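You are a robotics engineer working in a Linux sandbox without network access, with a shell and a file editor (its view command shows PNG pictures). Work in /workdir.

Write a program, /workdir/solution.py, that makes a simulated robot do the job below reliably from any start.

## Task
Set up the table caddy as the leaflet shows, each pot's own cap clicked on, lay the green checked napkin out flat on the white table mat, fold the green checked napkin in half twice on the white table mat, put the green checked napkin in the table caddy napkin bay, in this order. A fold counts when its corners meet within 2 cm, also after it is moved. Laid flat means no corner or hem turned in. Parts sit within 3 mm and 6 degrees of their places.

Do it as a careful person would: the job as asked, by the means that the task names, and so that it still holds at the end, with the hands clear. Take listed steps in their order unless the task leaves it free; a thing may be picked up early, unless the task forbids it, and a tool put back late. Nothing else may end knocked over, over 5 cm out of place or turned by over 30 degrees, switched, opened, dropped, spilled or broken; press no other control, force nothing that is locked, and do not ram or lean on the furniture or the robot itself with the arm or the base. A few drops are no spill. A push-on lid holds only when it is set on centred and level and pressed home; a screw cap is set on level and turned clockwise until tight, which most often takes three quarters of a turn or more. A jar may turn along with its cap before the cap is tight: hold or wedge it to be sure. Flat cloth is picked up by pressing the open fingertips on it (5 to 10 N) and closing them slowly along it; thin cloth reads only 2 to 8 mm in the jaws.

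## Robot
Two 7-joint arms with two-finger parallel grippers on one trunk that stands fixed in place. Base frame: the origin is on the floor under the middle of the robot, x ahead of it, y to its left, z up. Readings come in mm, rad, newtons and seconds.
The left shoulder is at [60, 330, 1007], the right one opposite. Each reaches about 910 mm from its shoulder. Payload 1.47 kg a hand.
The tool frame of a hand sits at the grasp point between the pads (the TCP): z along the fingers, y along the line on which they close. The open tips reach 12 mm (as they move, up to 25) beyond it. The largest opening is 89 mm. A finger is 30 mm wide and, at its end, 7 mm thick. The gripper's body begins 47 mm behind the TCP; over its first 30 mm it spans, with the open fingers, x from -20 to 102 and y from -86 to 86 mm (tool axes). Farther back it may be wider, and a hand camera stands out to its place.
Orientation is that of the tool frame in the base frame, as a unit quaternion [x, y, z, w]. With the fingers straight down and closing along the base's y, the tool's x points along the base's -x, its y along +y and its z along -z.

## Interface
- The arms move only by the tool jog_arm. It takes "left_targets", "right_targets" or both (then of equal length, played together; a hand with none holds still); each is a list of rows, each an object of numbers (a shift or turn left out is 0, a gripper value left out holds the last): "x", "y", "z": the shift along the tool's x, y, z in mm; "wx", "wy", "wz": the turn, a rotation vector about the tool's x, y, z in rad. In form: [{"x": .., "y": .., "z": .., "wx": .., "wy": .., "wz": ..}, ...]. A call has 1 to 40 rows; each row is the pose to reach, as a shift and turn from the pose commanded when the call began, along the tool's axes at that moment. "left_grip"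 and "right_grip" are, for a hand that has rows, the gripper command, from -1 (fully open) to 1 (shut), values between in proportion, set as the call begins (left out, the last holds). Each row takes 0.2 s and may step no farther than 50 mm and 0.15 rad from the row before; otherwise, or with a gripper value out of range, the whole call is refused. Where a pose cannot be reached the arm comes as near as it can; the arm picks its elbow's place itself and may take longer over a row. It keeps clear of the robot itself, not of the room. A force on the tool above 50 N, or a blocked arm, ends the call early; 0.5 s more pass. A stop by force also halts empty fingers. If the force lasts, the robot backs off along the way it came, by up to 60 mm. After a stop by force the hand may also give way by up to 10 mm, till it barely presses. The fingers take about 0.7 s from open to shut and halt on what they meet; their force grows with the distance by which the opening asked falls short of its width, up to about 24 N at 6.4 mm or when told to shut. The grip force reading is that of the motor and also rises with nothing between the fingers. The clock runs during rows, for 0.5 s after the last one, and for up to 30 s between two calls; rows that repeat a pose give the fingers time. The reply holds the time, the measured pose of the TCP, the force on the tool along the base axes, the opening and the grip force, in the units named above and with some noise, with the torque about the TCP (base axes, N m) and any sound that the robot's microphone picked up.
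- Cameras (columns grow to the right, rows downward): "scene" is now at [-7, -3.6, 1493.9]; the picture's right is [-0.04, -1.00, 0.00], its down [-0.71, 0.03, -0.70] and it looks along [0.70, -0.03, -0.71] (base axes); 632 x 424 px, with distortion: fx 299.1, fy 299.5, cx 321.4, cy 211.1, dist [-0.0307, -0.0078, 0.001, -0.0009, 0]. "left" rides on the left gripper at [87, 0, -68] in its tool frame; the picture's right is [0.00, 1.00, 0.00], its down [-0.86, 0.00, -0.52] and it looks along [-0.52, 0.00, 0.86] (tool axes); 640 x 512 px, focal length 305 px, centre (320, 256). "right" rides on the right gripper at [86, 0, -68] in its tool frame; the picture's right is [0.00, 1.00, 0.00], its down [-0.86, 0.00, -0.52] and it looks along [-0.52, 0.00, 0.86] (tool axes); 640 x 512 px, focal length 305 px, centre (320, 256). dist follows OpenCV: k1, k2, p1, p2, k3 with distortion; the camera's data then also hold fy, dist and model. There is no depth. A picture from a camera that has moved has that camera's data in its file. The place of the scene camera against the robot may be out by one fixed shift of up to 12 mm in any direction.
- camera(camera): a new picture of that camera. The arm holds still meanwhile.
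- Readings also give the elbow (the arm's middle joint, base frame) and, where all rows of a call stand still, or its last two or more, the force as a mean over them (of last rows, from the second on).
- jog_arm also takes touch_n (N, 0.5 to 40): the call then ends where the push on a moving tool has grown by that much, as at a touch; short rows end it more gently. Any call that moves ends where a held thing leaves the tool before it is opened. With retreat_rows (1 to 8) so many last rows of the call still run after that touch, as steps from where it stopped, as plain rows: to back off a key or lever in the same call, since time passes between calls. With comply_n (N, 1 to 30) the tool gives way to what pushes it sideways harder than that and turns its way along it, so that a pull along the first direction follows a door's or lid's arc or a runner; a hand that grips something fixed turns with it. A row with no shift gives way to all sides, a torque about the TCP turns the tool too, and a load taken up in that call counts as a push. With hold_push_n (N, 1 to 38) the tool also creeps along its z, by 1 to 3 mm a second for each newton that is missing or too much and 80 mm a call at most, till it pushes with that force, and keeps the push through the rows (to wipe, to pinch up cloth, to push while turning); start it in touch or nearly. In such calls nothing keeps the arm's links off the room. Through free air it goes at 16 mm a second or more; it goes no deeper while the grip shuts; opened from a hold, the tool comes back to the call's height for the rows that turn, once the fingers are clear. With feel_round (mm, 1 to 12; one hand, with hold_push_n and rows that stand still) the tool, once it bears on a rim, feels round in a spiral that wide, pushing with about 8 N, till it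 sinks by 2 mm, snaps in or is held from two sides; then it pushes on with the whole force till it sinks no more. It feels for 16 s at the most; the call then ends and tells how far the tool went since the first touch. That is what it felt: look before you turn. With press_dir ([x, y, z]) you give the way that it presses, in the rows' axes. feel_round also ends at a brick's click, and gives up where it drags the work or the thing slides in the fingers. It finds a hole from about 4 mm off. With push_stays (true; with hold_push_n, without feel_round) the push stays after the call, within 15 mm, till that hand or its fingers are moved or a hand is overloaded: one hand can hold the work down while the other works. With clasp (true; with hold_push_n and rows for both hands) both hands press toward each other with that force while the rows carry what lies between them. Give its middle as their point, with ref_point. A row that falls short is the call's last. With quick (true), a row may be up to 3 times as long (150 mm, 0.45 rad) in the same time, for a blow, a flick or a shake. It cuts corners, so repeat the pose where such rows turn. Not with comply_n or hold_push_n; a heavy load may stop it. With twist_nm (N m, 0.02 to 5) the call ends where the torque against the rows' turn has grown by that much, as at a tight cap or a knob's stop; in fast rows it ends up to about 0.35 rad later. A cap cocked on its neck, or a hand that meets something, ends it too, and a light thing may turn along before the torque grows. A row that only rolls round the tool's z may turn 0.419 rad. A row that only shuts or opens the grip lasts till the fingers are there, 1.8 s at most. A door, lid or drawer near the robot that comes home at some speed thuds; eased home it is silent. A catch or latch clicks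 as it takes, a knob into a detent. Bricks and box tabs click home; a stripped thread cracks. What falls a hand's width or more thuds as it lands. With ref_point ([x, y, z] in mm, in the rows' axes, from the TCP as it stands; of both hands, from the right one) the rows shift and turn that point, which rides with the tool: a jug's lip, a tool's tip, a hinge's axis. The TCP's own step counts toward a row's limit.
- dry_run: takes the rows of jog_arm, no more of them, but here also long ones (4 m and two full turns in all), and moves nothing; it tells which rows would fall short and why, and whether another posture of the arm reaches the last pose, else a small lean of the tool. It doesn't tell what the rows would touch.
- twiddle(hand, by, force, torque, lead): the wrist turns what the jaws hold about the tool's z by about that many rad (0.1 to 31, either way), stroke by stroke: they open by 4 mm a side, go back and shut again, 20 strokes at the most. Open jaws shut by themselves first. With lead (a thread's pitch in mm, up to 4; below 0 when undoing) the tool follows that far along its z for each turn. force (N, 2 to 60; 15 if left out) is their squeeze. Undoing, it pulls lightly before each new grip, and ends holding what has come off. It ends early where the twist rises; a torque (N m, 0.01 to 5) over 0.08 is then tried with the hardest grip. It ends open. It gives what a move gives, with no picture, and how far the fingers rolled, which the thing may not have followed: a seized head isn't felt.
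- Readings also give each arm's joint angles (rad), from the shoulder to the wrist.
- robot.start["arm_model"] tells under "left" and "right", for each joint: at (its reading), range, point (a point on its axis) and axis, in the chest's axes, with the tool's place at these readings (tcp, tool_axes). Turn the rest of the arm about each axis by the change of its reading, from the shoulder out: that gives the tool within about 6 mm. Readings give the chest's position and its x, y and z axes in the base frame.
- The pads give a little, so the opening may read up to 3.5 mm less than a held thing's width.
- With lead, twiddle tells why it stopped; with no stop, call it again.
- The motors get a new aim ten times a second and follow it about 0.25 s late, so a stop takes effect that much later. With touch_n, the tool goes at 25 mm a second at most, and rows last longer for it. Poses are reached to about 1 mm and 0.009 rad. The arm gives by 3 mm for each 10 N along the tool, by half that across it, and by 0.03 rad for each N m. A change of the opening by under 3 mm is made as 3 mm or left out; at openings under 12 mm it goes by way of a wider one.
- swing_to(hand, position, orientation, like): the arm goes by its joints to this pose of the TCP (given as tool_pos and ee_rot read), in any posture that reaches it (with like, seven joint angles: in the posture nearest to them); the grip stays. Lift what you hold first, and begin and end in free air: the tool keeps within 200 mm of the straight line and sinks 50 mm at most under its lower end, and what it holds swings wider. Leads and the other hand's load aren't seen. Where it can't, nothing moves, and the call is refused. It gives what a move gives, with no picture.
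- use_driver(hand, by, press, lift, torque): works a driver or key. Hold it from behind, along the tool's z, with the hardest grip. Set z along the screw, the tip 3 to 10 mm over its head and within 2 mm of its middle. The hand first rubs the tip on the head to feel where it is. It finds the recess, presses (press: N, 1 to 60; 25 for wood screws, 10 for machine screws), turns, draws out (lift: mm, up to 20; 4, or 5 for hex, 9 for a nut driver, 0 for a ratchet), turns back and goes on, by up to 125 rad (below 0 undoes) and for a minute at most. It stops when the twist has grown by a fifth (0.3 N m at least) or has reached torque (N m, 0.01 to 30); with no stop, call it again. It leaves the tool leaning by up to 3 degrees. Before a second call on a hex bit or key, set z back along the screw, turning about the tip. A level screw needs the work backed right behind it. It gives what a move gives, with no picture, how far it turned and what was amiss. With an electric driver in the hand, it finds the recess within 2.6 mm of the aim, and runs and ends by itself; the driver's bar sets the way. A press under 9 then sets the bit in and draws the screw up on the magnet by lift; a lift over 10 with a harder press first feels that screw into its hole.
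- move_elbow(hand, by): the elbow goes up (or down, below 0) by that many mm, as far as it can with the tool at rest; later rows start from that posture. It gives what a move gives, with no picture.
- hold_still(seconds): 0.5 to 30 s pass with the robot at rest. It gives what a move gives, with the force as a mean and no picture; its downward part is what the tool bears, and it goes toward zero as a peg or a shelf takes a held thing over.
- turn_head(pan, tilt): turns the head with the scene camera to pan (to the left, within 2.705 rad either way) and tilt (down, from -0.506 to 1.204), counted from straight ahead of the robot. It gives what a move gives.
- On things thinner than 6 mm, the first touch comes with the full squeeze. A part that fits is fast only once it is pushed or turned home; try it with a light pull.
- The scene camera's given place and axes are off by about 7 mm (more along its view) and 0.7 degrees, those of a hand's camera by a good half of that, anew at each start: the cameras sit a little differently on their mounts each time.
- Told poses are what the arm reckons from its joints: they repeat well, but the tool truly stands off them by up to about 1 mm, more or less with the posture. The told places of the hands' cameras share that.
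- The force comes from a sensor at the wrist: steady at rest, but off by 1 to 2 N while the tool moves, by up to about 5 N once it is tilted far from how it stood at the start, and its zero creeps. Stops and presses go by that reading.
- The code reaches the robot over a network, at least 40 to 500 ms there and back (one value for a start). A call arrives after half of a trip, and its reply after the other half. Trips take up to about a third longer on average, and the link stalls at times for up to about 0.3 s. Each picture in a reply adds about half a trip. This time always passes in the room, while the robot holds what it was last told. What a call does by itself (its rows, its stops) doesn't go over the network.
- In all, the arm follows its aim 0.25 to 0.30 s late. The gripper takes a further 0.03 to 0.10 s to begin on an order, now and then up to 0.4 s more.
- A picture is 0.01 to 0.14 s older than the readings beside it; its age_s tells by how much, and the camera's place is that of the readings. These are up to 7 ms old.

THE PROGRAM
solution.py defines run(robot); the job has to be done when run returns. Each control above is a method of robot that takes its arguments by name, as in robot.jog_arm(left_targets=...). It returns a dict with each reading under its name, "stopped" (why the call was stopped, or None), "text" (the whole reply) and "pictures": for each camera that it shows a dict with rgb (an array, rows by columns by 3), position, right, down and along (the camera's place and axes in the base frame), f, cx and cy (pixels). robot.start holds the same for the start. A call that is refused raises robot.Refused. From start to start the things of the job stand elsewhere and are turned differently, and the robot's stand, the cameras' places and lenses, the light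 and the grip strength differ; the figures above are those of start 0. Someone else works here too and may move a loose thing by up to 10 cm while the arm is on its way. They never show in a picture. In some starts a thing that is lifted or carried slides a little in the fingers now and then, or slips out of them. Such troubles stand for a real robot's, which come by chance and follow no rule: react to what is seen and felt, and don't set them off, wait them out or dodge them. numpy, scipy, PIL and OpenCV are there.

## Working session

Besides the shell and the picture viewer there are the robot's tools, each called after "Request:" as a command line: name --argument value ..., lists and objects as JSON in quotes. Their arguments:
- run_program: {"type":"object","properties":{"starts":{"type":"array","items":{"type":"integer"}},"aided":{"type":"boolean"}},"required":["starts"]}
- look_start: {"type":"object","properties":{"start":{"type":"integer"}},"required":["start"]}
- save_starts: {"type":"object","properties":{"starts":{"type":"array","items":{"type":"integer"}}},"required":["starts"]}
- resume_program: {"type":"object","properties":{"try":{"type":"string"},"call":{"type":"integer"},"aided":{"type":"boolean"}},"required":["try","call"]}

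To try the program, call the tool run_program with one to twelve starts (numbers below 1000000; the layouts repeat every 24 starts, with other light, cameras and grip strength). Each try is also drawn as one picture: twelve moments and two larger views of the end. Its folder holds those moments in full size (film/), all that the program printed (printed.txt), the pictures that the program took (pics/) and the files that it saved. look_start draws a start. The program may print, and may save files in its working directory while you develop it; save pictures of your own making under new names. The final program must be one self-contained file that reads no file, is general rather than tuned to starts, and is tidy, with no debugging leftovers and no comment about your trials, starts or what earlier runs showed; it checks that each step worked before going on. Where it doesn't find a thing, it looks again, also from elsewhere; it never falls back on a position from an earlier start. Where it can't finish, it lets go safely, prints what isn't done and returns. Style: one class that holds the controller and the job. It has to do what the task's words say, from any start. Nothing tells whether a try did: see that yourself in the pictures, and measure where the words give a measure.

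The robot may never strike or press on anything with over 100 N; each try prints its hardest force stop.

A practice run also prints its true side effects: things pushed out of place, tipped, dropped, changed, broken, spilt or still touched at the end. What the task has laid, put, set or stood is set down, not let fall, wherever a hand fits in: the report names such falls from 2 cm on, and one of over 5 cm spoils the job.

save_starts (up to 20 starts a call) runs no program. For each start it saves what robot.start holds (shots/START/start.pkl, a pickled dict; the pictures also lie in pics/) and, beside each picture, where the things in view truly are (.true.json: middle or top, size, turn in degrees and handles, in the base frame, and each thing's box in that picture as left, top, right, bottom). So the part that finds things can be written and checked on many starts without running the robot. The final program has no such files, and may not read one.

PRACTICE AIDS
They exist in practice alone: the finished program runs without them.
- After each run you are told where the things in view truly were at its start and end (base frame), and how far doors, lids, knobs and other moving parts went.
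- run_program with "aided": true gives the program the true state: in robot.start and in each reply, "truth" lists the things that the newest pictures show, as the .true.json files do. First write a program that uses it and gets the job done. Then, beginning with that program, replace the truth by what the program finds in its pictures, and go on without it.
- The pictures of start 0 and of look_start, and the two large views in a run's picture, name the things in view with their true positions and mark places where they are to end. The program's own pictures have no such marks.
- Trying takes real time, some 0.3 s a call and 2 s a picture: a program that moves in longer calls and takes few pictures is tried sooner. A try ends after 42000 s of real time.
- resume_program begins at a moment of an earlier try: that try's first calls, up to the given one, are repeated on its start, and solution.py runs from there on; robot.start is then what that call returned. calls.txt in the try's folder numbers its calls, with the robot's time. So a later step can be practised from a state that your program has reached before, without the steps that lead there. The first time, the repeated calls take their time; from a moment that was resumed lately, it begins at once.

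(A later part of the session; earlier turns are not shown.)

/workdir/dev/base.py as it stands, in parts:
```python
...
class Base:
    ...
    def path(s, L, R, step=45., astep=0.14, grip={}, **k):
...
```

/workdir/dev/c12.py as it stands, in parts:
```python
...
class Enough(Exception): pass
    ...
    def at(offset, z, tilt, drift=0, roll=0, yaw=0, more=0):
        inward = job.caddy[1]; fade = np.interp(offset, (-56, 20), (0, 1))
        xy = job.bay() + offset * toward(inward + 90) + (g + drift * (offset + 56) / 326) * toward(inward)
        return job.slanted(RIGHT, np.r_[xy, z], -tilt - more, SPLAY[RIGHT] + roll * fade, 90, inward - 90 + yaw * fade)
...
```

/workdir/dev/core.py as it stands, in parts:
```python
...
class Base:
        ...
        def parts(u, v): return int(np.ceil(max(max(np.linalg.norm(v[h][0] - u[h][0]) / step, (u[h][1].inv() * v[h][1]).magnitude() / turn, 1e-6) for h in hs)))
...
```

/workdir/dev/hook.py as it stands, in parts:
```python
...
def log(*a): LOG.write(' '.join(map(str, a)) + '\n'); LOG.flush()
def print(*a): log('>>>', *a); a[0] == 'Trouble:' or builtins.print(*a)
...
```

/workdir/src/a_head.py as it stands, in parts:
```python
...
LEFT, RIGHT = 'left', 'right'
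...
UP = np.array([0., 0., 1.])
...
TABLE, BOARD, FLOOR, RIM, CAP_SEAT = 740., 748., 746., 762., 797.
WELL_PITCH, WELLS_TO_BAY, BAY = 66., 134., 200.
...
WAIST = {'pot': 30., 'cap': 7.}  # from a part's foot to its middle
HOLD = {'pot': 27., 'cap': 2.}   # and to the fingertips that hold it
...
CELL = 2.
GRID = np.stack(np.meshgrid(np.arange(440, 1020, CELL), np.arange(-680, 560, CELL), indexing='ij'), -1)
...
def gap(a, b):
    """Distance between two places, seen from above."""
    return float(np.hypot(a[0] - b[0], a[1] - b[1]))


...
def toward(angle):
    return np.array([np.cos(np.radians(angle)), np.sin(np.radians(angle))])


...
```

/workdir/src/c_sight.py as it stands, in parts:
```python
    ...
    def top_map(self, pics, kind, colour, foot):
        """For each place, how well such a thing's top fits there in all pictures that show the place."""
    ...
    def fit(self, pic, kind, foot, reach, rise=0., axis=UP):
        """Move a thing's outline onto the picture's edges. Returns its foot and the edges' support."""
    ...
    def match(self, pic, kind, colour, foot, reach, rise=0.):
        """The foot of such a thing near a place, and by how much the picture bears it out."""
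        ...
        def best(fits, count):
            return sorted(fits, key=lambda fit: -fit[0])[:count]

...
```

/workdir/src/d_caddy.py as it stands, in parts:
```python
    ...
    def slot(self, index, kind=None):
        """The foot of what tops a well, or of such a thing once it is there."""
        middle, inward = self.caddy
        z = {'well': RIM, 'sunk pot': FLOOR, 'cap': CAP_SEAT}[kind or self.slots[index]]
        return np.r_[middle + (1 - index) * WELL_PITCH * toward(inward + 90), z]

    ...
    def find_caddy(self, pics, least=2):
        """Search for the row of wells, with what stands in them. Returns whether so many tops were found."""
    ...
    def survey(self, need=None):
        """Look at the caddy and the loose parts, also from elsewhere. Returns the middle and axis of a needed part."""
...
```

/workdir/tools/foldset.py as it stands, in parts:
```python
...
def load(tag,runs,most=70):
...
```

```bash
cd /workdir; cat src/g_napkin.py src/f_cloth_hands.py
```

```text
    # ------------------------------------------------------------------ laying the napkin flat

    def lane(self):
        """The y of the flat napkin's middle: as near the mat's as the caddy leaves room for."""
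        middle, inward = self.caddy
        side = max((middle + depth * toward(inward) + 107 * toward(inward + 90))[1] for depth in (-40, 242))
        return max(self.mat[1] + 5, side + HALF + 12)

    def take_tip(self, outline):
        """Lift the napkin with the left hand by its likeliest corner; where it lies in layers, by the top one alone."""
        tips, inner = self.tips(outline), self.inner_point(outline)
        if self.loose_end is not None:
            tips.sort(key=lambda tip: gap(tip[0], self.loose_end))
        self.loose_end = None
        inside, opening = (32, PEEL_OPENING) if self.layered else (17.5, PINCH_OPENING)
        spots = [(tip - inside * toward(way), way - 30) for tip, way in tips] + [(inner, heading(inner - SHOULDER[LEFT][:2]))]
        self.park(RIGHT)
        for xy, yaw in spots:
            if xy[0] > self.edge + 20 and 0 < xy[1] < 430 and self.leans(LEFT, xy, yaw):
                self.pinch({LEFT: (xy, yaw)}, opening)
                return self.move({LEFT: [pose(xy - 45 * toward(yaw + 30), 900, self.at(LEFT)[3])]})
        raise RuntimeError('the napkin is out of reach')

    def trail(self, twist):
        """Trail the napkin from the left hand over the mat, like a kite. Returns its outline and its tail."""
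        x, y = self.mat - (75, 0)
        self.move({LEFT: [pose((x, y + dy), z, yaw + twist) for dy, z, yaw in
                          ((-150, 1180, 65), (-120, 1140, 65), (20, 1080, 65), (295, 770, 60))]})
        self.check_cloth([LEFT])
        _, outline = self.see_napkin(self.mat + (-55, 35))
        return outline, outline[np.linalg.norm(outline - self.at(LEFT)[:2], axis=1).argmax()]

    def open_out(self, outline, tail):
        """Hold the kite's far hem too and lay the napkin down away from the robot, which bares a second corner."""
        along = unit(self.walk(outline, tail, 90) - self.walk(outline, tail, 20))
        self.pinch({RIGHT: (self.walk(outline, tail, 88) + 15 * toward(heading(along) + 90), heading(along))}, 50)
        y, yaws = self.mat[1] + 60, (30, 10)
        self.carry_cloth([[moved(self.at(h), (-15, 0, 120)) for h in HANDS], self.abreast(610, y, 1050, 290, yaws)])
        apart = self.stretch(420) - 8
        self.carry_cloth([self.abreast(self.edge + dx, y + dy, z, apart, yaws) for dx, dy, z in
                          ((-25, 0, 1010), (-25, 0, 950), (95, 0, 890), (275, 10, 805), (325, 10, 795))], 38)
        self.move({RIGHT: [moved(self.at(RIGHT), (-25, -10, 60))]}, 60, wait=1)

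    def take_second_corner(self):
        _, outline = self.see_napkin(self.mat + (-25, 15))
        corner = outline[outline[:, 0].argmin()]
        if abs(gap(corner, self.at(LEFT)) - 300) > 80:
            raise RuntimeError('no second corner is bare')
        hem = heading(self.walk(outline, corner, -110) - self.walk(outline, corner, -20))
        self.pinch({RIGHT: (corner + 12 * toward(hem) + 23 * toward(hem - 90), hem)})
        self.hold_up({LEFT: (-60, -20, 150), RIGHT: (20, -60, 150)})

    def hold_up(self, lifts):
        """Lift the napkin by two corners and check by the hem between them that they are neighbours."""
        self.carry_cloth([[moved(self.at(h), lifts[h]) for h in HANDS], self.abreast(700, self.lane() + 25, 1085, 260, (90, 90))])
        if not 270 < self.stretch(350) < 340:
            raise RuntimeError('the napkin is not held by two neighbouring corners')

    def take_two_corners(self, outline):
        """Work a crumpled or folded napkin into both hands. The tail of a kite is always a corner."""
        twists = []
        for _ in range(10):
            if not self.holds_cloth(LEFT):
                self.take_tip(outline)
                twists = [0] if self.layered else [0, 25]
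            outline, tail = self.trail(twists.pop(0))
            length = gap(tail, self.at(LEFT))
            try:
                if length > NAPKIN + 7 and not self.layered:
                    self.open_out(outline, tail)
                    return self.take_second_corner()
            except RuntimeError as trouble:
                if not (self.holds_cloth(LEFT) and twists):
                    raise
                print('Trouble:', trouble)
            if length > NAPKIN - 33 and twists:
                self.withdraw(RIGHT)
                self.move({LEFT: [pose(self.mat + (-75, 150), 1120, 65)]})
            else:
                self.withdraw(LEFT)
                self.loose_end, self.layered = tail, length <= NAPKIN + 7 and not self.layered
        raise RuntimeError('the napkin would not open')

    def lies_across(self, outline):
        """Whether the napkin lies open, with its whole width across the table."""
        near, far = self.extremes(outline)
        width, depth = min(near[0, 1] - near[1, 1], far[0, 1] - far[1, 1]), (far - near)[:, 0].mean()
        return self.is_rectangle(outline) and width > NAPKIN - 80 and depth > HALF + 35

    def see_across(self):
        """A picture and the outline of the napkin, which has to lie across the table's front."""
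        pic, outline = self.see_napkin((self.edge + 150, self.lane()))
        if not self.lies_across(outline):
            raise RuntimeError('the napkin did not spread')
        return pic, outline

    def take_far_corners(self, outline):
        """Lift a napkin that lies across the table by its far corners."""
        near, far = self.extremes(outline)
        across, surplus = unit(far[0] - far[1]), far[:, 0].max() - self.edge - 235
        if surplus > 15:
            sides = {h: far[i] + 0.45 * (near[i] - far[i]) - 25 * SIDE[h] * across for i, h in enumerate(HANDS)}
            self.slide({h: (xy, xy - (surplus, 0)) for h, xy in sides.items()}, 0, {h: 0 for h in HANDS})
            self.park(LEFT)
        far = self.corners(*self.see_across())[0][1]
        across = unit(far[0] - far[1])
        self.pinch({h: (far[i] - 25 * toward(heading(across) - 90) + inset * across, heading(across))
                    for i, (h, inset) in enumerate(zip(HANDS, (-17, 23)))}, 40)
        self.hold_up({h: (-40, 0, 150) for h in HANDS})

    def square_up(self):
        """Let the hanging napkin sag to its left for a moment, which takes out the skew that trailing gives it."""
        level = [self.at(hand) for hand in HANDS]
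        sag = np.r_[0, gap(*level) / 2 * (toward(-20) - (1.01, 0))]
        self.carry_cloth([[moved(q, 20 * UP + SIDE[hand] * sag) for hand, q in zip(HANDS, level)]], 30)
        self.call('hold_still', seconds=1.5)
        self.carry_cloth([level], 30)

    def lay_toward_robot(self):
        """Lay the napkin down from two held corners and let these hang off the table's edge, where they straighten."""
        apart = gap(self.at(LEFT), self.at(RIGHT)) - 5

        def poses(*way):
            return [self.abreast(self.edge + dx, self.lane() + np.interp(dx, (0, 300), (-4, 25)), z, apart, (90, 90))
                    for dx, z in way]

        self.carry_cloth(poses((375, 1070), (372, 1052)), 25)
        self.carry_cloth(poses((255, 1000), (20, 775), (-10, 756)), 35)
        self.move(dict(zip(HANDS, zip(*poses((-38, 765), (-33, 830), (92, 900))))), 36, 30, wait=1)
        self.park(LEFT)

    def pull_onto_mat(self):
        far = self.extremes(self.see_across()[1])[1]
        across = unit(far[0] - far[1])
        ahead = toward(heading(across) - 90)
        goal = np.array([self.mat[0] - MAT / 2 + NAPKIN - 17, min(self.lane() + 8, self.mat[1] + 23)])
        half = gap(*far) / 2 - 22.5
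        self.slide({h: (corner - 24 * (ahead + SIDE[h] * across), goal + (0, SIDE[h] * half))
                    for h, corner in zip(HANDS, far)}, 14, {h: 14 for h in HANDS})
        self.park(LEFT)

    def fetch(self, outline):
        """Bring the napkin to the mat with the right hand; from the bay, by the top one of its loose corners."""
        spot, yaw = self.inner_point(outline), self.caddy[1]
        sides = np.array([toward(yaw), toward(yaw + 90)])
        if np.abs(sides @ (spot - self.bay())).max() < BAY / 2:
            inside = (outline - self.bay()) @ sides.T
            corner = inside[(inside @ (-1, 1)).argmax()]
            spot = self.bay() + np.clip(corner + (15, -33), (-76, -55), (76, 55)) @ sides
        self.pinch({RIGHT: (spot, yaw)}, PEEL_OPENING)
        self.lay_down(RIGHT)

    def lay_flat(self):
        """Lift the napkin by two corners, from wherever it lies, and lay it out on the mat."""
        if self.mat is None:
            self.find_mat()
        _, outline = self.see_napkin(self.mat + (0, 200))
        if self.inner_point(outline)[1] < 0:
            self.fetch(outline)
            _, outline = self.see_napkin(self.mat + (-80, 0))
        if self.lies_across(outline) and self.relays < 2:
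            self.relays += 1
            self.take_far_corners(outline)
        else:
            self.relays = 0
            self.take_two_corners(outline)
        self.layered = True
        self.square_up()
        self.lay_toward_robot()
        self.pull_onto_mat()
        self.inspect((self.mat[0], self.lane()), NAPKIN, NAPKIN, 18, 8.5)
        if np.abs(self.napkin - self.mat).max() > MAT / 2 + 20:
            raise RuntimeError('the napkin is not on the mat')

    # ------------------------------------------------------------------ folding it and putting it away

    def fold_once(self):
        """Lift the napkin by the middles of its sides, so that it hangs doubled, and lay it down so."""
        sides = self.napkin.mean(0)
        across = unit(sides[0] - sides[1])
        self.pinch({h: (side + inset * across + (2, 0), heading(across)) for h, side, inset in zip(HANDS, sides, (-20, 23))})
        apart = gap(self.at(LEFT), self.at(RIGHT))

        def poses(*way):
            return [[moved(q, (0, 0, 0, 0, lean)) for q in self.abreast(self.mat[0] + dx, self.lane() + 10, z, apart, (90, 90))]
                    for dx, z, lean in way]

        self.carry_cloth([[raised(self.at(h), 150) for h in HANDS]]
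                         + poses((65, 915, 0), (55, 880, 0), (-55, 790, 30), (-145, 750, 30)), 28, 625)
        self.move(dict(zip(HANDS, zip(*poses((-180, 775, 30), (-185, 830, 30), (-115, 900, 0))))), 30, 25, wait=1)
        self.park(LEFT)

    def turn_strip(self, y):
        """Slide the once folded napkin round till its right end points at the robot."""
        left, right = self.napkin.mean(0)
        start, goal = (left + right) / 2, np.array([self.edge + HALF + 25, y])
        half, way = gap(left, right) / 2 - 32, heading(left - right)
        paths = {LEFT: [], RIGHT: []}
        for share in np.linspace(0, 1, 10):
            middle = start + (goal - start) * (min(share * 4, 1), share) + (0, 35 * np.sin(np.pi * share))
            yaw = way * (1 - share)
            for hand, lean in ((LEFT, min(77 * share, 35) * toward(yaw)), (RIGHT, (0, 25))):
                paths[hand].append(self.standing(middle + SIDE[hand] * half * toward(yaw), yaw, lean))
        self.drag(paths)
        self.park(LEFT)

    def hang_over_edge(self, y):
        """Slide the strip till its near end hangs a little over the table's edge, square to it."""
        near, far = self.napkin
        across = unit(near[0] - near[1])
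        half = gap(*near) / 2 - 22
        self.slide({h: (near[i] + 42 * unit(far[i] - near[i]) - 22 * SIDE[h] * across,
                        (self.edge - HEM_OVERHANG + 42, y + SIDE[h] * half)) for i, h in enumerate(HANDS)},
                   0, {h: SIDE[h] * 90 for h in HANDS})
        self.park(LEFT)

    def fold_again(self):
        """Carry the strip's near corners, which hang over the table's edge, onto the far ones."""
        near, far = self.napkin
        styles = {h: (SPLAY[h], SIDE[h] * 90) for h in HANDS}
        self.scoop({h: (near[i][1] - 17 * SIDE[h], *styles[h]) for i, h in enumerate(HANDS)})
        ends = {h: np.array([far[i][0] - TAB_FALL, self.at(h)[1] + far[1][1] - near[1][1], TABLE + 22]) for i, h in enumerate(HANDS)}
        tilt = next((t for t in range(10, SCOOP_TILT) if all(
            self.posture(h, self.slanted(h, ends[h] + (12, 0, 0), t, *styles[h]))[0] < 622 for h in HANDS)), SCOOP_TILT)
        paths = {h: [self.slanted(h, ends[h] + (self.at(h)[:3] - ends[h]) * (1 - share, 1 - share, 0) + height * UP,
                                  SCOOP_TILT + (tilt - SCOOP_TILT) * min(share / 0.6, 1), *styles[h])
                     for share, height in ((0.12, 40), (0.36, 110), (0.54, 112), (0.88, 36), (1, 0))] for h in HANDS}
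        self.move(paths, step=22, span=None)
        self.check_cloth(HANDS)
        self.move({h: [moved(paths[h][-1], shift) for shift in HEM_RELEASE] for h in HANDS}, 24, 20, 626, wait=3)
        self.park(LEFT)

    def lift_folded(self):
        """Slide the twice folded napkin to the table's edge and lift it there by its crease."""
        near = self.napkin[0]
        grasp, y = near.mean(0) + 42 * toward(heading(near[0] - near[1]) - 90), self.lane() - 35
        self.slide({RIGHT: (grasp, (self.edge - CREASE_OVERHANG + 42, y))}, 0, {RIGHT: -90})
        self.inspect((self.edge + 80, y), HALF, HALF)
        self.scoop({RIGHT: (self.napkin[..., 1].mean(), SPLAY[RIGHT], 90)})
        self.move({RIGHT: self.crease_path((58, 832, 25), (123, 927, 0))}, step=25, span=635)

    def crease_path(self, *way):
        """Poses for the hand that holds the crease, each by its distance from the table's edge, height and tilt."""
        return [self.slanted(RIGHT, (self.edge + dx, self.at(RIGHT)[1], z), tilt, SPLAY[RIGHT], 90) for dx, z, tilt in way]

    def settle_fold(self):
        """Let the twice folded napkin hang from its crease, which evens its layers, and lay it back."""
        self.lift_folded()
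        self.move({RIGHT: self.crease_path((255, 920, 25), (240, 882, 28), (150, 825, 38), (70, 763, 45))}, step=25, span=635)
        self.move({RIGHT: self.crease_path((45, 785, 45), (35, 870, 40))}, 30, 25, 635, wait=2)

    def fold_twice(self):
        y = self.lane() - 35
        self.fold_once()
        self.inspect((self.mat[0] - 70, self.lane()), NAPKIN, HALF, 16, 18)
        self.turn_strip(y)
        self.inspect((self.edge + 190, y), HALF, NAPKIN)
        self.hang_over_edge(y)
        self.inspect((self.edge + 150, y), HALF, NAPKIN)
        self.fold_again()
        if not self.folded_well(*self.inspect((self.edge + 200, y), HALF, HALF), TABLE + 5):
            self.settle_fold()
            if not self.folded_well(*self.inspect((self.edge + 130, y), HALF, HALF), TABLE + 5):
                raise RuntimeError("the folded napkin's corners do not meet")

    def over_bay(self, offset, z, tilt):
        """The right hand's pose that far left of the bay's middle, with the crease that it holds along the bay's side."""
        inward = self.caddy[1]
        return self.slanted(RIGHT, np.r_[self.bay() + offset * toward(inward + 90), z], -tilt, SPLAY[RIGHT], 90, inward - 90)

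    def trail_into_bay(self):
        """Draw the hanging napkin over the mat and the caddy's side, so that it comes to lie flat in the bay."""
        self.move({RIGHT: [self.over_bay(*way) for way in ((240, 975, 20), (270, 925, 25), (250, 895, 25), (170, 860, 25),
                                                           (90, 815, 28), (20, 790, 28), (-56, 768, 28))]}, step=25, span=635)
        self.check_cloth([RIGHT])
        self.move({RIGHT: [self.over_bay(-68, 795, 28), self.over_bay(-72, 880, 28)]}, 30, 25, 635, wait=2)

    def put_in_bay(self):
        """Trail the folded napkin by its crease over the caddy's side into the bay."""
        self.lift_folded()
        for offset, back in ((160, 115), (160, 200), (250, 115), (40, 30), (-150, 115)):
            self.move({RIGHT: [moved(self.over_bay(offset, 1000, 0), -back * toward(self.caddy[1]))]}, step=25, span=635)
            pic = self.look()
            if self.track_caddy(pic, 2) or self.find_caddy([pic], 3):
                break
        else:
            raise RuntimeError('the caddy was not found')
        self.trail_into_bay()
        pic, outline = self.inspect(self.bay(), HALF, HALF)
        if not self.folded_well(pic, outline, FLOOR + 6):
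            raise RuntimeError('the fold did not hold')
        if not (self.track_caddy(pic, 2) or self.find_caddy([pic], 3)):
            self.survey()
        sides = np.array([toward(self.caddy[1]), toward(self.caddy[1] + 90)])
        if np.abs((outline - self.bay()) @ sides.T).max() > BAY / 2 + 4:
            raise RuntimeError('the napkin is not inside its bay')

    # ------------------------------------------------------------------ handling cloth

    @staticmethod
    def standing(xy, yaw, lean):
        """The pose that stands the fingertips on the table."""
        q = pose(xy, TABLE + 1, yaw, lean)
        return raised(q, np.abs(attitude(q).as_matrix()[2, :2]) @ (15, 7))

    def leans(self, hand, xy, way, span=614):
        """The leans along a given way with which the fingers reach a place on the table, the least first."""
        return [lean for lean in sorted(range(-25, 58), key=abs)
                if self.posture(hand, self.standing(xy, way, lean * toward(way)))[0] < span]

    def least_lean(self, hand, xy, way):
        leans = self.leans(hand, xy, way) or self.leans(hand, xy, way, 620) or self.leans(hand, xy, way, 628)
        if not leans or xy[0] < self.edge + 5:
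            raise RuntimeError('the napkin is out of reach')
        return leans[0]

    def hover(self, spots, opening):
        self.move({h: [raised(q, 85), raised(q, 14)] for h, q in spots.items()}, opening, span=640)

    def press_on(self, hands, force):
        """Stand the hands' fingertips on the cloth under them. Returns the options that keep up the push."""
        for hand in hands:
            self.shift({hand: -40 * UP}, touch_n=3.5)
        push = {'hold_push_n': force, 'press_dir': unit(np.mean([self.press_down(h) for h in hands], axis=0)).tolist()}
        self.shift({h: 0 * UP for h in hands}, 3, **push)
        return push

    def pinch(self, spots, opening=PINCH_OPENING):
        """Pinch up the cloth at each hand's (place, yaw), in a ridge along that yaw; after a miss, farther in."""
        middle = np.mean([xy for xy, _ in spots.values()], axis=0)

        def stand(hand, inset):
            xy, yaw = spots[hand]
            xy, outward = xy + inset * unit(middle - xy), heading(xy - SHOULDER[hand][:2])
            yaw = outward + np.clip(wrap(yaw - outward), -150, 150)
            return self.standing(xy, yaw, self.least_lean(hand, xy, yaw) * toward(yaw))

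        self.hover({h: stand(h, 0) for h in spots}, opening)
        for hand in spots:
            for inset in (0, 7, 14):
                if inset:
                    self.rise([hand], TABLE + 40)
                    self.hover({hand: stand(hand, inset)}, opening)
                self.shift({hand: 0 * UP}, grip=0, **self.press_on([hand], 7))
                if self.holds_cloth(hand):
                    break
        self.shift({h: 25 * UP for h in spots}, 2, 0)
        self.check_cloth(spots)

    def holds_cloth(self, hand):
        return 0.8 <= self.width(hand) < 22

    def check_cloth(self, hands):
        if not all(self.holds_cloth(hand) for hand in hands):
            raise RuntimeError('the napkin is not in the fingers')

    def drag(self, paths):
        """Slide the cloth over the table under the fingertips."""
        self.hover({h: path[0] for h, path in paths.items()}, 0)
        push = self.press_on(paths, 6)
        paths = {h: [raised(q, self.at(h)[2] - path[0][2]) for q in path[1:]] for h, path in paths.items()}
        self.move(paths, step=14, span=None, **push)
        self.rise(paths, TABLE + 85)

    def slide(self, ends, way, yaws):
        """Slide the cloth from one place to another under each hand, the fingers leaning a given way."""
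        lean = max(self.least_lean(h, xy, way) for h in ends for xy in ends[h]) * toward(way)
        self.drag({h: [self.standing(xy, yaws[h], lean) for xy in ends[h]] for h in ends})

    @staticmethod
    def abreast(x, y, z, apart, yaws):
        """Poses for both hands side by side."""
        return [pose((x, y + SIDE[hand] * apart / 2), z, yaw) for hand, yaw in zip(HANDS, yaws)]

    def carry_cloth(self, pairs, step=48, span=605):
        """Take both hands, with the cloth in them, through pairs of poses."""
        self.move(dict(zip(HANDS, zip(*pairs))), step=step, span=span)
        self.check_cloth(HANDS)

    def stretch(self, most):
        """Draw the hands apart till the cloth is taut. Returns how far apart they are then."""
        between = self.at(LEFT)[:3] - self.at(RIGHT)[:3]
        each = (most - np.linalg.norm(between)) / 2
        self.shift({h: SIDE[h] * each * unit(between) for h in HANDS}, int(each / 5), touch_n=3)
        self.check_cloth(HANDS)
        return gap(self.at(LEFT), self.at(RIGHT))

    def slanted(self, hand, place, tilt, splay, yaw, turn=0):
        """A pose whose pads keep a hem level and along y, the fingers tipped forward and splayed left; then turned."""
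        return self.pose_of(hand, np.array(place, float), Rotation.from_euler('xyz', [splay, -tilt, turn], degrees=True)
                            * Rotation.from_euler('xz', [180, yaw], degrees=True))

    def scoop(self, places):
        """Take the hem that hangs over the table's edge by its faces, with each hand at its (y, splay, yaw)."""
        lower_tip = np.array(LOWER_TIP) + (self.edge, TABLE)
        paths = {}
        for hand, (y, splay, yaw) in sorted(places.items(), reverse=True):
            tips = lower_tip + SCOOP_OPENING / 2 * toward(SCOOP_TILT) + (4 - splay / 4) * toward(SCOOP_TILT - 90)
            paths[hand] = [self.slanted(hand, (x, y, z), SCOOP_TILT, splay, yaw) for x, z in tips]
            self.swing(hand, raised(paths[hand][0], 70), SCOOP_POSTURE[hand] + [0.6 + SIDE[hand] * np.radians(yaw)])
        self.move({h: path[:1] for h, path in paths.items()}, SCOOP_OPENING, span=None)
        self.move({h: path[1:] for h, path in paths.items()}, step=12, span=None)
        self.shift({h: 0 * UP for h in places}, grip=0)
        self.check_cloth(places)

    def lay_down(self, hand):
        """Trail the cloth that hangs from one hand onto the mat and let go of it."""
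        self.move({hand: [pose(self.at(hand), 1150, self.at(hand)[3])]
                   + [pose(self.mat + (dx, dy), z, 60) for dx, dy, z in
                      ((10, -115, 1190), (0, -90, 1130), (-50, 10, 1020), (-125, 160, 775))]})
        self.loose_end = self.at(hand)[:2] + (0, 50)
        self.withdraw(hand)
```

```bash
cd /workdir; for s in 142 143 149; do grep -A1 'LAY' runs/040_start$s/log.txt | grep LAY | cut -c8-28 | tr '\n' ' '; echo; done
cat > tools/f2all.py <<'E'
import sys,glob,re,ast,numpy as np
np.set_printoptions(precision=0,suppress=True,linewidth=200)
rows=[]
for r in sys.argv[1:]:
  for d in sorted(glob.glob(f'/workdir/runs/{int(r):03d}_*')):
    K={}
    for l in open(d+'/log.txt'):
        m=re.match(r'\s+napkin (flat|fold1|turned|edge2|fold2|edge) (\[\[.*\]\])',l)
        if m:
            if m[1]=='flat': K={}
            K[m[1]]=np.array(ast.literal_eval(m[2]))[:,:2]
            if m[1]=='fold2':
                sp=lambda k: np.linalg.norm(k[:,None]-k[None],axis=2)
                f=K['fold2']; e=K.get('edge2')
                def pairs(k): return np.r_[k[0]-k[1],k[3]-k[2]] if sp(k)[0,1]<sp(k)[0,3] else np.r_[k[0]-k[3],k[1]-k[2]]
                rows.append(np.r_[sp(f).max(),(f-f.mean(0)).T.ravel()])
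                if sp(f).max()>15.5: print(r,d.split('start')[-1],round(sp(f).max()),'x',f[:,0]-f[:,0].mean(),'y',f[:,1]-f[:,1].mean(),'| f1',pairs(K['fold1']),'edge2',pairs(e), (e[[0,1]].mean(0)-e[[2,3]].mean(0)))
                break
R=np.array(rows); np.set_printoptions(precision=1); print(len(R),np.sort(R[:,0]).round()); ok=R[R[:,0]<30]; print(ok.mean(0),ok.std(0))
E
python3 tools/f2all.py 34 35 36 37 38 40
```

```text
[0, 0, 0, 0, 0] [740. [-1, -1, 1, -1, 1] [7 [1, 1, 1, -1, 1] [740 [1, 1, -1, 1, 1] [740 [-1, 1, -1, -1, -1] [ [1, -1, 1, 1, -1] [74 [-1, -1, -1, 1, 1] [7 [1, -1, -1, -1, -1] [ [-1, 1, 1, 1, -1] [74 
[0, 0, 0, 0, 0] [752. [-1, 1, -1, -1, 1] [7 [-1, 1, 1, 1, 1] [752 [1, 1, -1, 1, -1] [75 [1, -1, 1, 1, 1] [752 [1, 1, 1, -1, -1] [75 [-1, -1, -1, 1, -1] [ [-1, -1, 1, -1, -1] [ [1, -1, -1, -1, 1] [7 
[0, 0, 0, 0, 0] [767. [-1, -1, 1, 1, -1] [7 [1, -1, -1, 1, 1] [76 [-1, 1, -1, 1, 1] [76 [-1, 1, 1, -1, 1] [76 [1, 1, 1, 1, -1] [767 [1, -1, 1, -1, 1] [76 [1, 1, -1, -1, -1] [7 [-1, -1, -1, -1, -1]  
36 100 62 x [-36. -15.  24.  26.] y [-0.  2. -2.  0.] | f1 [ 0.  1. -1.  1.] edge2 [ 7. -3.  2.  2.] [-330.   -4.]
36 102 16 x [ 3.  5. -4. -5.] y [ 8.  3. -6. -5.] | f1 [-6.  0. -1. -1.] edge2 [ 3.  6. -2.  2.] [-330.    1.]
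36 94 17 x [ 0.  9. -6. -3.] y [ 2.  4. -4. -2.] | f1 [-1.  7. -2.  2.] edge2 [7. 0. 2. 1.] [-332.   -6.]
36 95 16 x [-8.  7. -1.  1.] y [-2.  2. -1.  1.] | f1 [-2.  4. -1.  2.] edge2 [6. 1. 2. 2.] [-331.   -4.]
36 96 16 x [-6. 10. -2. -1.] y [ 0.  2. -3.  0.] | f1 [-3.  7. -3.  2.] edge2 [4. 4. 2. 4.] [-327.   -5.]
36 98 16 x [-8.  8. -2.  0.] y [-2.  2. -2.  0.] | f1 [ 3.  2. -2.  3.] edge2 [4. 1. 2. 2.] [-330.   -2.]
37 105 56 x [-15. -27.  26.  17.] y [  5.  11.  -7. -10.] | f1 [-2. -3.  2. -4.] edge2 [-6.  6. -9. -4.] [-328.  -21.]
37 107 27 x [ -1.  14.  -2. -10.] y [-4. -2. -5. 11.] | f1 [ -1.   7. -16. -10.] edge2 [ 5.  0. -8. 16.] [-320.  -10.]
37 112 17 x [-7.  9. -3.  2.] y [-4.  4. -2.  2.] | f1 [-4.  7. -1.  2.] edge2 [14. -6.  5.  2.] [-332.   -8.]
37 113 58 x [-33.  24.   5.   3.] y [-6.  4.  3. -0.] | f1 [-4. -4.  4. -4.] edge2 [-1.  1. -4. -4.] [-328.    2.]
38 125 16 x [-7.  8. -0. -0.] y [-3.  2.  0.  1.] | f1 [-2.  3. -1.  0.] edge2 [3. 1. 0. 1.] [-330.   -5.]
40 147 22 x [-8. 10. -3.  2.] y [-8.  4.  0.  2.] | f1 [-5.  1. -2.  1.] edge2 [  9. -10.   5.   2.] [-332.   -3.]
40 151 25 x [ 10.   8. -10.  -8.] y [10.  2. -6. -6.] | f1 [-5.  0. -1. -1.] edge2 [1. 5. 0. 1.] [-330.    4.]
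43 [ 7.  8.  8.  8.  8.  9.  9.  9.  9.  9.  9.  9. 10. 10. 10. 10. 11. 11. 12. 12. 12. 12. 12. 13. 13. 13. 13. 14. 15. 15. 16. 16. 16. 16. 16. 17. 17. 22. 25. 27. 56. 58. 62.]
[12.8 -2.2  5.5 -1.9 -1.4  0.8  1.1 -2.1  0.2] [4.4 3.9 3.5 2.6 3.  3.5 2.2 2.  2.9]
```

```bash
cd /workdir; nproc; cat > tools/surveyset.py <<'E'
"""surveyset.py [noise]: first survey of every dev start, offline; errors of the caddy and of the parts"""
import sys,glob,re,pickle,numpy as np,os
os.environ['OMP_NUM_THREADS']='1'
sys.path.insert(0,'/workdir/tools'); import offline as O, cv2
from scipy.spatial.transform import Rotation
from multiprocessing import Pool
cv2.setNumThreads(1)
noise=float(sys.argv[1]) if len(sys.argv)>1 else 0
N={'salt cellar':('pot','white'),'pepper pot':('pot','red'),'toothpick pot':('pot','green'),'white pot cap':('cap','white'),'red pot cap':('cap','red'),'green pot cap':('cap','green')}
class Stop(Exception): pass
def one(d):
    s=int(d.split('start')[-1]); Ds=[pickle.load(open(f,'rb')) for f in sorted(glob.glob(d+'/p0[123]_survey.pkl'))]
    T={t['name']:t for D in Ds for t in D['truth']}
    j=O.job(); j.caddy=None; rng=np.random.default_rng(s); off=noise*rng.normal(size=6)*[2.5,2.5,3.5,1.5,1.5,1.5]; it=iter(Ds)
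    def call(*a,**k):
        D=next(it,None)
        if D is None: raise Stop()
        j.state=dict(D['read']); p=dict(D['pic']); ax=np.array([p[k] for k in('right','down','along')],float)
        p['position']=np.array(p['position'])+off[:3]@ax; p['right'],p['down'],p['along']=Rotation.from_rotvec(off[3:]/300).as_matrix()@ax
        return {'pictures':{'right':p}}
    j.call=call; j.move=j.rise=lambda *a,**k:None
    try: j.survey()
    except Stop: return s,None,None,None
    b=T['table caddy napkin bay']; mid=np.array(b['top'][:2])-134*O.G['toward'](b['yaw']+90)
    e=[np.linalg.norm(j.parts[k][:2]-T[n]['centre'][:2]) if k in j.parts else 99 for n,k in N.items() if n in T]
    return s,np.linalg.norm(j.caddy[0]-mid),max(e),j.mount+off
ds={}
for d in sorted(glob.glob('/workdir/runs/0[34]*')):
    if len(glob.glob(d+'/p0[123]_survey.pkl'))==3 and pickle.load(open(d+'/p01_survey.pkl','rb'))['truth']: ds[d.split('start')[-1]]=d
with Pool(os.cpu_count()) as P: R=P.map(one,list(ds.values()))
print(len(R),'not found',[r[0] for r in R if r[1] is None]); R=[r for r in R if r[1] is not None]
print('bad',[(r[0],round(r[1]),round(r[2])) for r in R if r[1]>5 or r[2]>5]); print('median',np.median([r[1:3] for r in R],0),'mount sd',np.std([r[3] for r in R],0),'max',np.abs([r[3] for r in R]).max(0))
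E
time python3 tools/surveyset.py; grep -h -B4 '>>> Trouble' runs/040_start141/log.txt | cut -c1-170; grep -h '>>> Trouble' runs/03[3-8]_*/log.txt runs/040*/log.txt | grep -E 'pot|cap|part|caddy' | sed 's/white\|red\|green//' | sort | uniq -c
```

```text
2
81 not found [151]
bad [(80, 1, 10)]
median [1.8 1.4] mount sd [2.6 2.3 5.6 1.4 1.3 1.6] max [ 7.5  5.7 16.7  4.   3.5  4.4]
#31 t=64 shift<grip r[623,-213,791,85,0,0] w=52.1 Fz=-0.1 e=-323
#32 t=66 shift<rise r[624,-213,850,85,0,0] w=52.1 Fz=-0.7 e=-324
   look p09_put_pot after #33
   confirm sunk pot red [ 622.5 -226.8  746. ] -> None 0.23
>>> Trouble: the red pot is not standing in its well
      2 >>> Trouble: the  cap did not click on
      1 >>> Trouble: the  cap is not sitting on its pot
      1 >>> Trouble: the  cap is not where it was seen
      7 >>> Trouble: the  pot did not go into its place
      5 >>> Trouble: the  pot is not standing in its well
      1 >>> Trouble: the  pot is not where it was seen
     21 >>> Trouble: the  pot was not found
      4 >>> Trouble: the caddy was not found
     11 >>> Trouble: the fallen cap left no room for the fingers
     12 >>> Trouble: the fallen pot left no room for the fingers
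      7 >>> Trouble: the fingers met something above the  cap
     31 >>> Trouble: the part is not in the fingers
real	5m43.738s
user	9m34.979s
sys	0m54.343s
```

```bash
cd /workdir; cat > /tmp/t1.py <<'E'
import sys,glob,pickle,numpy as np
sys.path.insert(0,'/workdir/tools'); import offline as O, cv2
G=O.G; globals().update({k:v for k,v in G.items() if k[0]!='_'})
for s in (151,150):
    j=O.job(); pics=[O.pic(j,f)[0] for f in sorted(glob.glob(f'runs/040_start{s}/p0[123]_survey.pkl'))]; true=j.caddy; print(s,true)
    for sub in ([0,1,2],[0],[1],[2]):
        P=[pics[i] for i in sub]; maps=[j.top_map(P,'well',None,RIM)]*3; best=(0,)
        for inward in range(-60,61,2):
            dx, dy = toward(inward + 90) * WELL_PITCH / CELL
            row = np.prod([cv2.warpAffine(m, np.array([[1, 0, k * dy], [0, 1, k * dx]]), m.shape[::-1]) for m, k in zip(maps, (-1, 0, 1))], axis=0) ** (1 / 3)
            if row.max()>best[0]: best=(round(float(row.max()),2),GRID.reshape(-1,2)[row.argmax()],inward)
        j.caddy=true
        print(sub,best,j.find_caddy(P),j.caddy)
    j.caddy=true
    for p in pics: print([ (f[:2].round(1),round(float(m),2)) for f,m in (j.match(p,'well',None,j.slot(i),14) for i in range(3))])
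E
python3 /tmp/t1.py; grep -h 'mount' runs/040_start151/log.txt;  sed -n '/^#2[2-9] /,/^#50 /p' runs/040_start141/log.txt | cut -c1-190 | head -50
```

```text
151 (array([ 606.3, -251.6]), 19.0)
[0, 1, 2] (0.5, array([ 838., -182.]), 22) False (array([ 606.3, -251.6]), 19.0)
[0] (1.0, array([ 612., -254.]), 18) True (array([ 612.4, -253.9]), 18.251379949791044)
[1] (0.51, array([ 618., -232.]), 26) True (array([ 615.1, -237.8]), 18.338508928093702)
[2] (0.9, array([ 600., -238.]), 18) True (array([ 601.5, -238.2]), 18.188527666282127)
[(array([ 591.4, -189.7]), 0.39), (array([ 612.3, -253.6]), 0.37), (array([ 633.5, -318. ]), 0.42)]
[(array([ 593.9, -175.9]), 0.28), (array([ 606.3, -251.6]), 0.0), (array([ 627.8, -314. ]), 0.0)]
[(array([ 580.2, -173.4]), 0.34), (array([ 601.3, -238.5]), 0.35), (array([ 622.7, -302.8]), 0.35)]
150 (array([ 592.3, -231.6]), 8.0)
[0, 1, 2] (0.81, array([ 592., -230.]), 6) True (array([ 592.9, -235. ]), 7.681278702749765)
[0] (1.0, array([ 592., -236.]), 6) True (array([ 592.9, -235.1]), 7.585811390033342)
[1] (0.35, array([ 620., -224.]), 26) False (array([ 592.3, -231.6]), 8.0)
[2] (1.0, array([ 594., -226.]), 6) True (array([ 593.6, -227.2]), 7.7537341870267795)
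[(array([ 584.2, -169.7]), 0.39), (array([ 592.9, -235.1]), 0.4), (array([ 601.7, -300.4]), 0.42)]
[(array([ 588.6, -166.6]), 0.39), (array([ 592.3, -231.6]), 0.0), (array([ 601.5, -297. ]), 0.0)]
[(array([ 584.6, -161.5]), 0.4), (array([ 593.5, -227.3]), 0.38), (array([ 602.5, -292.8]), 0.41)]
   mount [ 1.5  5.2  8.8  2.8 -2.   5.4]
#23 t=46 move<pick_part r[674,-418,820,0,0,0] w=58.0 Fz=-0.5 e=-354
#24 t=49 shift<pick_part r[674,-419,775,0,0,0] w=58.0 Fz=-0.2 e=-355
#25 t=51 shift<grip r[674,-419,775,0,0,0] w=36.1 Fz=0.0 e=-355
#26 t=55 move<carry r[619,-261,809,85,0,0] w=36.1 Fz=-0.8 e=-335
   look p08_seat_part after #27
   confirm well red [ 622.9 -226.8  762. ] -> [ 622.6 -226.8  762. ] 0.7
#28 t=57 move<seat_part r[624,-222,818,85,0,0] w=36.1 Fz=-1.0 e=-324
#29 t=59 shift<seat_part r[624,-223,803,85,0,0] w=36.1 Fz=-0.5 e=-324
#30 t=63 shift<seat_part r[623,-213,791,85,0,0] w=36.1 Fz=1.2 e=-323 ! the right tool went since the first touch: [-1.3, 8.6, -11.4] ! stopped in row 2 (right hand): it sank and bears again,
#31 t=64 shift<grip r[623,-213,791,85,0,0] w=52.1 Fz=-0.1 e=-323
#32 t=66 shift<rise r[624,-213,850,85,0,0] w=52.1 Fz=-0.7 e=-324
   look p09_put_pot after #33
   confirm sunk pot red [ 622.5 -226.8  746. ] -> None 0.23
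>>> Trouble: the red pot is not standing in its well
#34 t=67 shift<let_go l[680,390,900,0,0,0] w=58.0 Fz=-0.2 e=348 r[623,-213,850,85,1,0] w=58.0 Fz=-0.1 e=-323
#35 t=68 shift<rise l[680,390,900,0,0,0] w=58.0 Fz=-0.2 e=348 r[623,-214,879,85,1,0] w=58.0 Fz=-0.3 e=-323
#36 t=69 swing<park l[680,390,900,0,0,0] w=58.0 Fz=-0.2 e=348
#37 t=74 move<survey r[652,-316,937,-70,11,-29] w=88.8 Fz=-1.1 e=-280
   look p10_survey after #38
#39 t=77 move<survey r[674,-460,922,0,22,0] w=88.8 Fz=-0.6 e=-360
   look p11_survey after #40
#41 t=80 move<survey r[690,-315,943,90,0,22] w=88.8 Fz=0.6 e=-388
   look p12_survey after #42
   caddy (array([ 623.4, -227.2]), -5.382213109519611) {'wcap': array([ 674.7, -488.7]), 'rcap': array([ 744.9, -488.9]), 'gpot': array([ 744.7, -418.6]), 'gcap': array([ 604.4, -488.6])}
#43 t=86 move<examine r[614,-197,859,124,0,0] w=88.8 Fz=0.5 e=-327
   look p13_examine after #44
#45 t=89 move<examine r[614,-196,860,14,0,0] w=88.8 Fz=-0.4 e=-300
   look p14_examine after #46
#47 t=93 move<examine r[614,-196,860,-96,0,0] w=88.8 Fz=-0.1 e=-273
   look p15_examine after #48
#49 t=105 move<come_down_on r[624,-214,829,89,0,0] w=52.1 Fz=0.1 e=-323
#50 t=109 shift<come_down_on r[623,-214,778,89,0,0] w=52.1 Fz=0.1 e=-323
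```

```bash
cd /workdir; sed -n '/^#60 /,/^#76 /p' runs/040_start148/log.txt | cut -c1-170; cat > /tmp/t2.py <<'E'
import sys,glob,pickle,numpy as np,re
sys.path.insert(0,'/workdir/tools'); import offline as O, cv2
G=O.G; globals().update({k:v for k,v in G.items() if k[0]!='_'})
N={'salt cellar':('pot','white'),'pepper pot':('pot','red'),'toothpick pot':('pot','green'),'white pot cap':('cap','white'),'red pot cap':('cap','red'),'green pot cap':('cap','green')}
out={}
for f in sorted(glob.glob('runs/03[5-8]_*/p*_seat_part.pkl')+glob.glob('runs/040*/p*_seat_part.pkl')):
    if '148' in f and int(re.findall(r'/p(\d+)',f)[0])>18: continue
    j=O.job(); pic,_=O.pic(j,f); T=pickle.load(open(f,'rb'))['truth']; q=j.at(RIGHT)
    t=[t for t in T if t['name'] in N and np.linalg.norm(np.array(t['centre'])-q[:3])<35 and gap(t['centre'],q)<15]
    if len(t)!=1: continue
    kind,col=N[t[0]['name']]; true=np.array(t[0]['centre'])-WAIST[kind]*UP
    prior=np.r_[true[:2],true[2]]
    fits={s:j.fit(pic,kind,prior-s*UP,7,5) for s in np.arange(0,HOLD[kind]+6,7)}
    foot,sup=fits[max(fits,key=lambda s:fits[s][1]-0.02*(s>0))]
    out.setdefault((kind,col),[]).append(np.r_[foot-true,sup*100])
    if '148' in f and kind=='pot' or abs(foot[2]-true[2])>5: print(f[5:],kind,col,foot-true,round(float(sup),2),'true hold',round(q[2]-true[2],1))
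for k,v in out.items(): print(k,len(v),np.mean(v,0),np.std(v,0))
E
python3 /tmp/t2.py
```

```text
#60 t=146 move<carry r[599,-206,798,100,0,0] w=35.5 Fz=-0.8 e=-332
   look p16_seat_part after #61
   confirm well white [ 597.5 -169.7  762. ] -> [ 594.4 -171.6  762. ] 0.45
#62 t=147 move<seat_part r[594,-174,786,100,0,0] w=35.5 Fz=-0.8 e=-322
#63 t=150 shift<seat_part r[594,-175,771,100,0,0] w=35.5 Fz=0.8 e=-322
#64 t=167 shift<seat_part r[594,-175,771,100,0,0] w=35.5 Fz=8.8 e=-321 ! the right tool went since the first touch: [-0.4, 0.5, -0.4]
#65 t=168 move<carry r[596,-207,797,99,0,0] w=35.5 Fz=-0.5 e=-332
   look p17_seat_part after #66
   confirm well white [ 594.5 -171.7  762. ] -> [ 591.  -174.1  762. ] 0.46
#67 t=170 move<seat_part r[590,-176,785,99,0,0] w=35.5 Fz=-0.4 e=-322
#68 t=172 shift<seat_part r[590,-177,771,99,0,0] w=35.5 Fz=0.6 e=-322
#69 t=189 shift<seat_part r[590,-177,770,99,0,0] w=35.5 Fz=8.0 e=-322 ! the right tool went since the first touch: [-0.3, 0.2, -0.6]
#70 t=190 move<carry r[593,-208,796,100,0,0] w=35.5 Fz=-0.4 e=-332
   look p18_seat_part after #71
   confirm well white [ 591.2 -174.   762. ] -> [ 588.  -174.9  762. ] 0.46
#72 t=192 move<seat_part r[587,-177,785,100,0,0] w=35.5 Fz=0.7 e=-323
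#73 t=194 shift<seat_part r[587,-178,770,99,0,0] w=35.5 Fz=0.4 e=-322
#74 t=211 shift<seat_part r[588,-177,770,100,0,0] w=35.2 Fz=7.2 e=-322 ! the right tool went since the first touch: [-0.3, 0.8, -0.4]
>>> Trouble: the white pot did not go into its place
#75 t=212 shift<rise r[584,-177,854,100,0,0] w=35.2 Fz=-0.8 e=-323
#76 t=216 move<let_go r[602,-397,792,0,0,0] w=35.2 Fz=-0.1 e=-357
040_start148/p05_seat_part.pkl pot white [1.2 3.2 5.9] 0.4 true hold 33.3
040_start148/p06_seat_part.pkl pot white [0.6 2.3 5. ] 0.33 true hold 33.0
040_start148/p07_seat_part.pkl pot white [1.4 1.8 3.8] 0.31 true hold 32.2
040_start148/p08_seat_part.pkl pot white [ 0.9 -0.2  3.7] 0.3 true hold 32.4
040_start148/p15_seat_part.pkl pot white [0.7 3.3 4.9] 0.38 true hold 25.6
040_start148/p16_seat_part.pkl pot white [1.1 3.3 6. ] 0.4 true hold 25.5
040_start148/p17_seat_part.pkl pot white [1.3 3.5 5.7] 0.39 true hold 24.7
040_start148/p18_seat_part.pkl pot white [0.7 3.  4.9] 0.38 true hold 23.2
('pot', 'white') 62 [ 0.4  0.3  1.  40.1] [0.7 1.3 1.8 4.6]
('pot', 'red') 53 [ 0.2 -0.4 -0.1 50.7] [0.8 1.  1.1 3.8]
('pot', 'green') 59 [ 0.3 -0.3  0.1 50.5] [0.7 0.9 1.3 4.2]
('cap', 'white') 51 [ 0.3 -0.1  0.4 55. ] [0.6 0.8 0.9 3.3]
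('cap', 'red') 49 [ 0.2 -0.8 -0.5 57.7] [0.7 0.7 1.  4.7]
('cap', 'green') 48 [ 0.3 -1.  -0.5 56.8] [0.7 0.7 1.  4.9]
```

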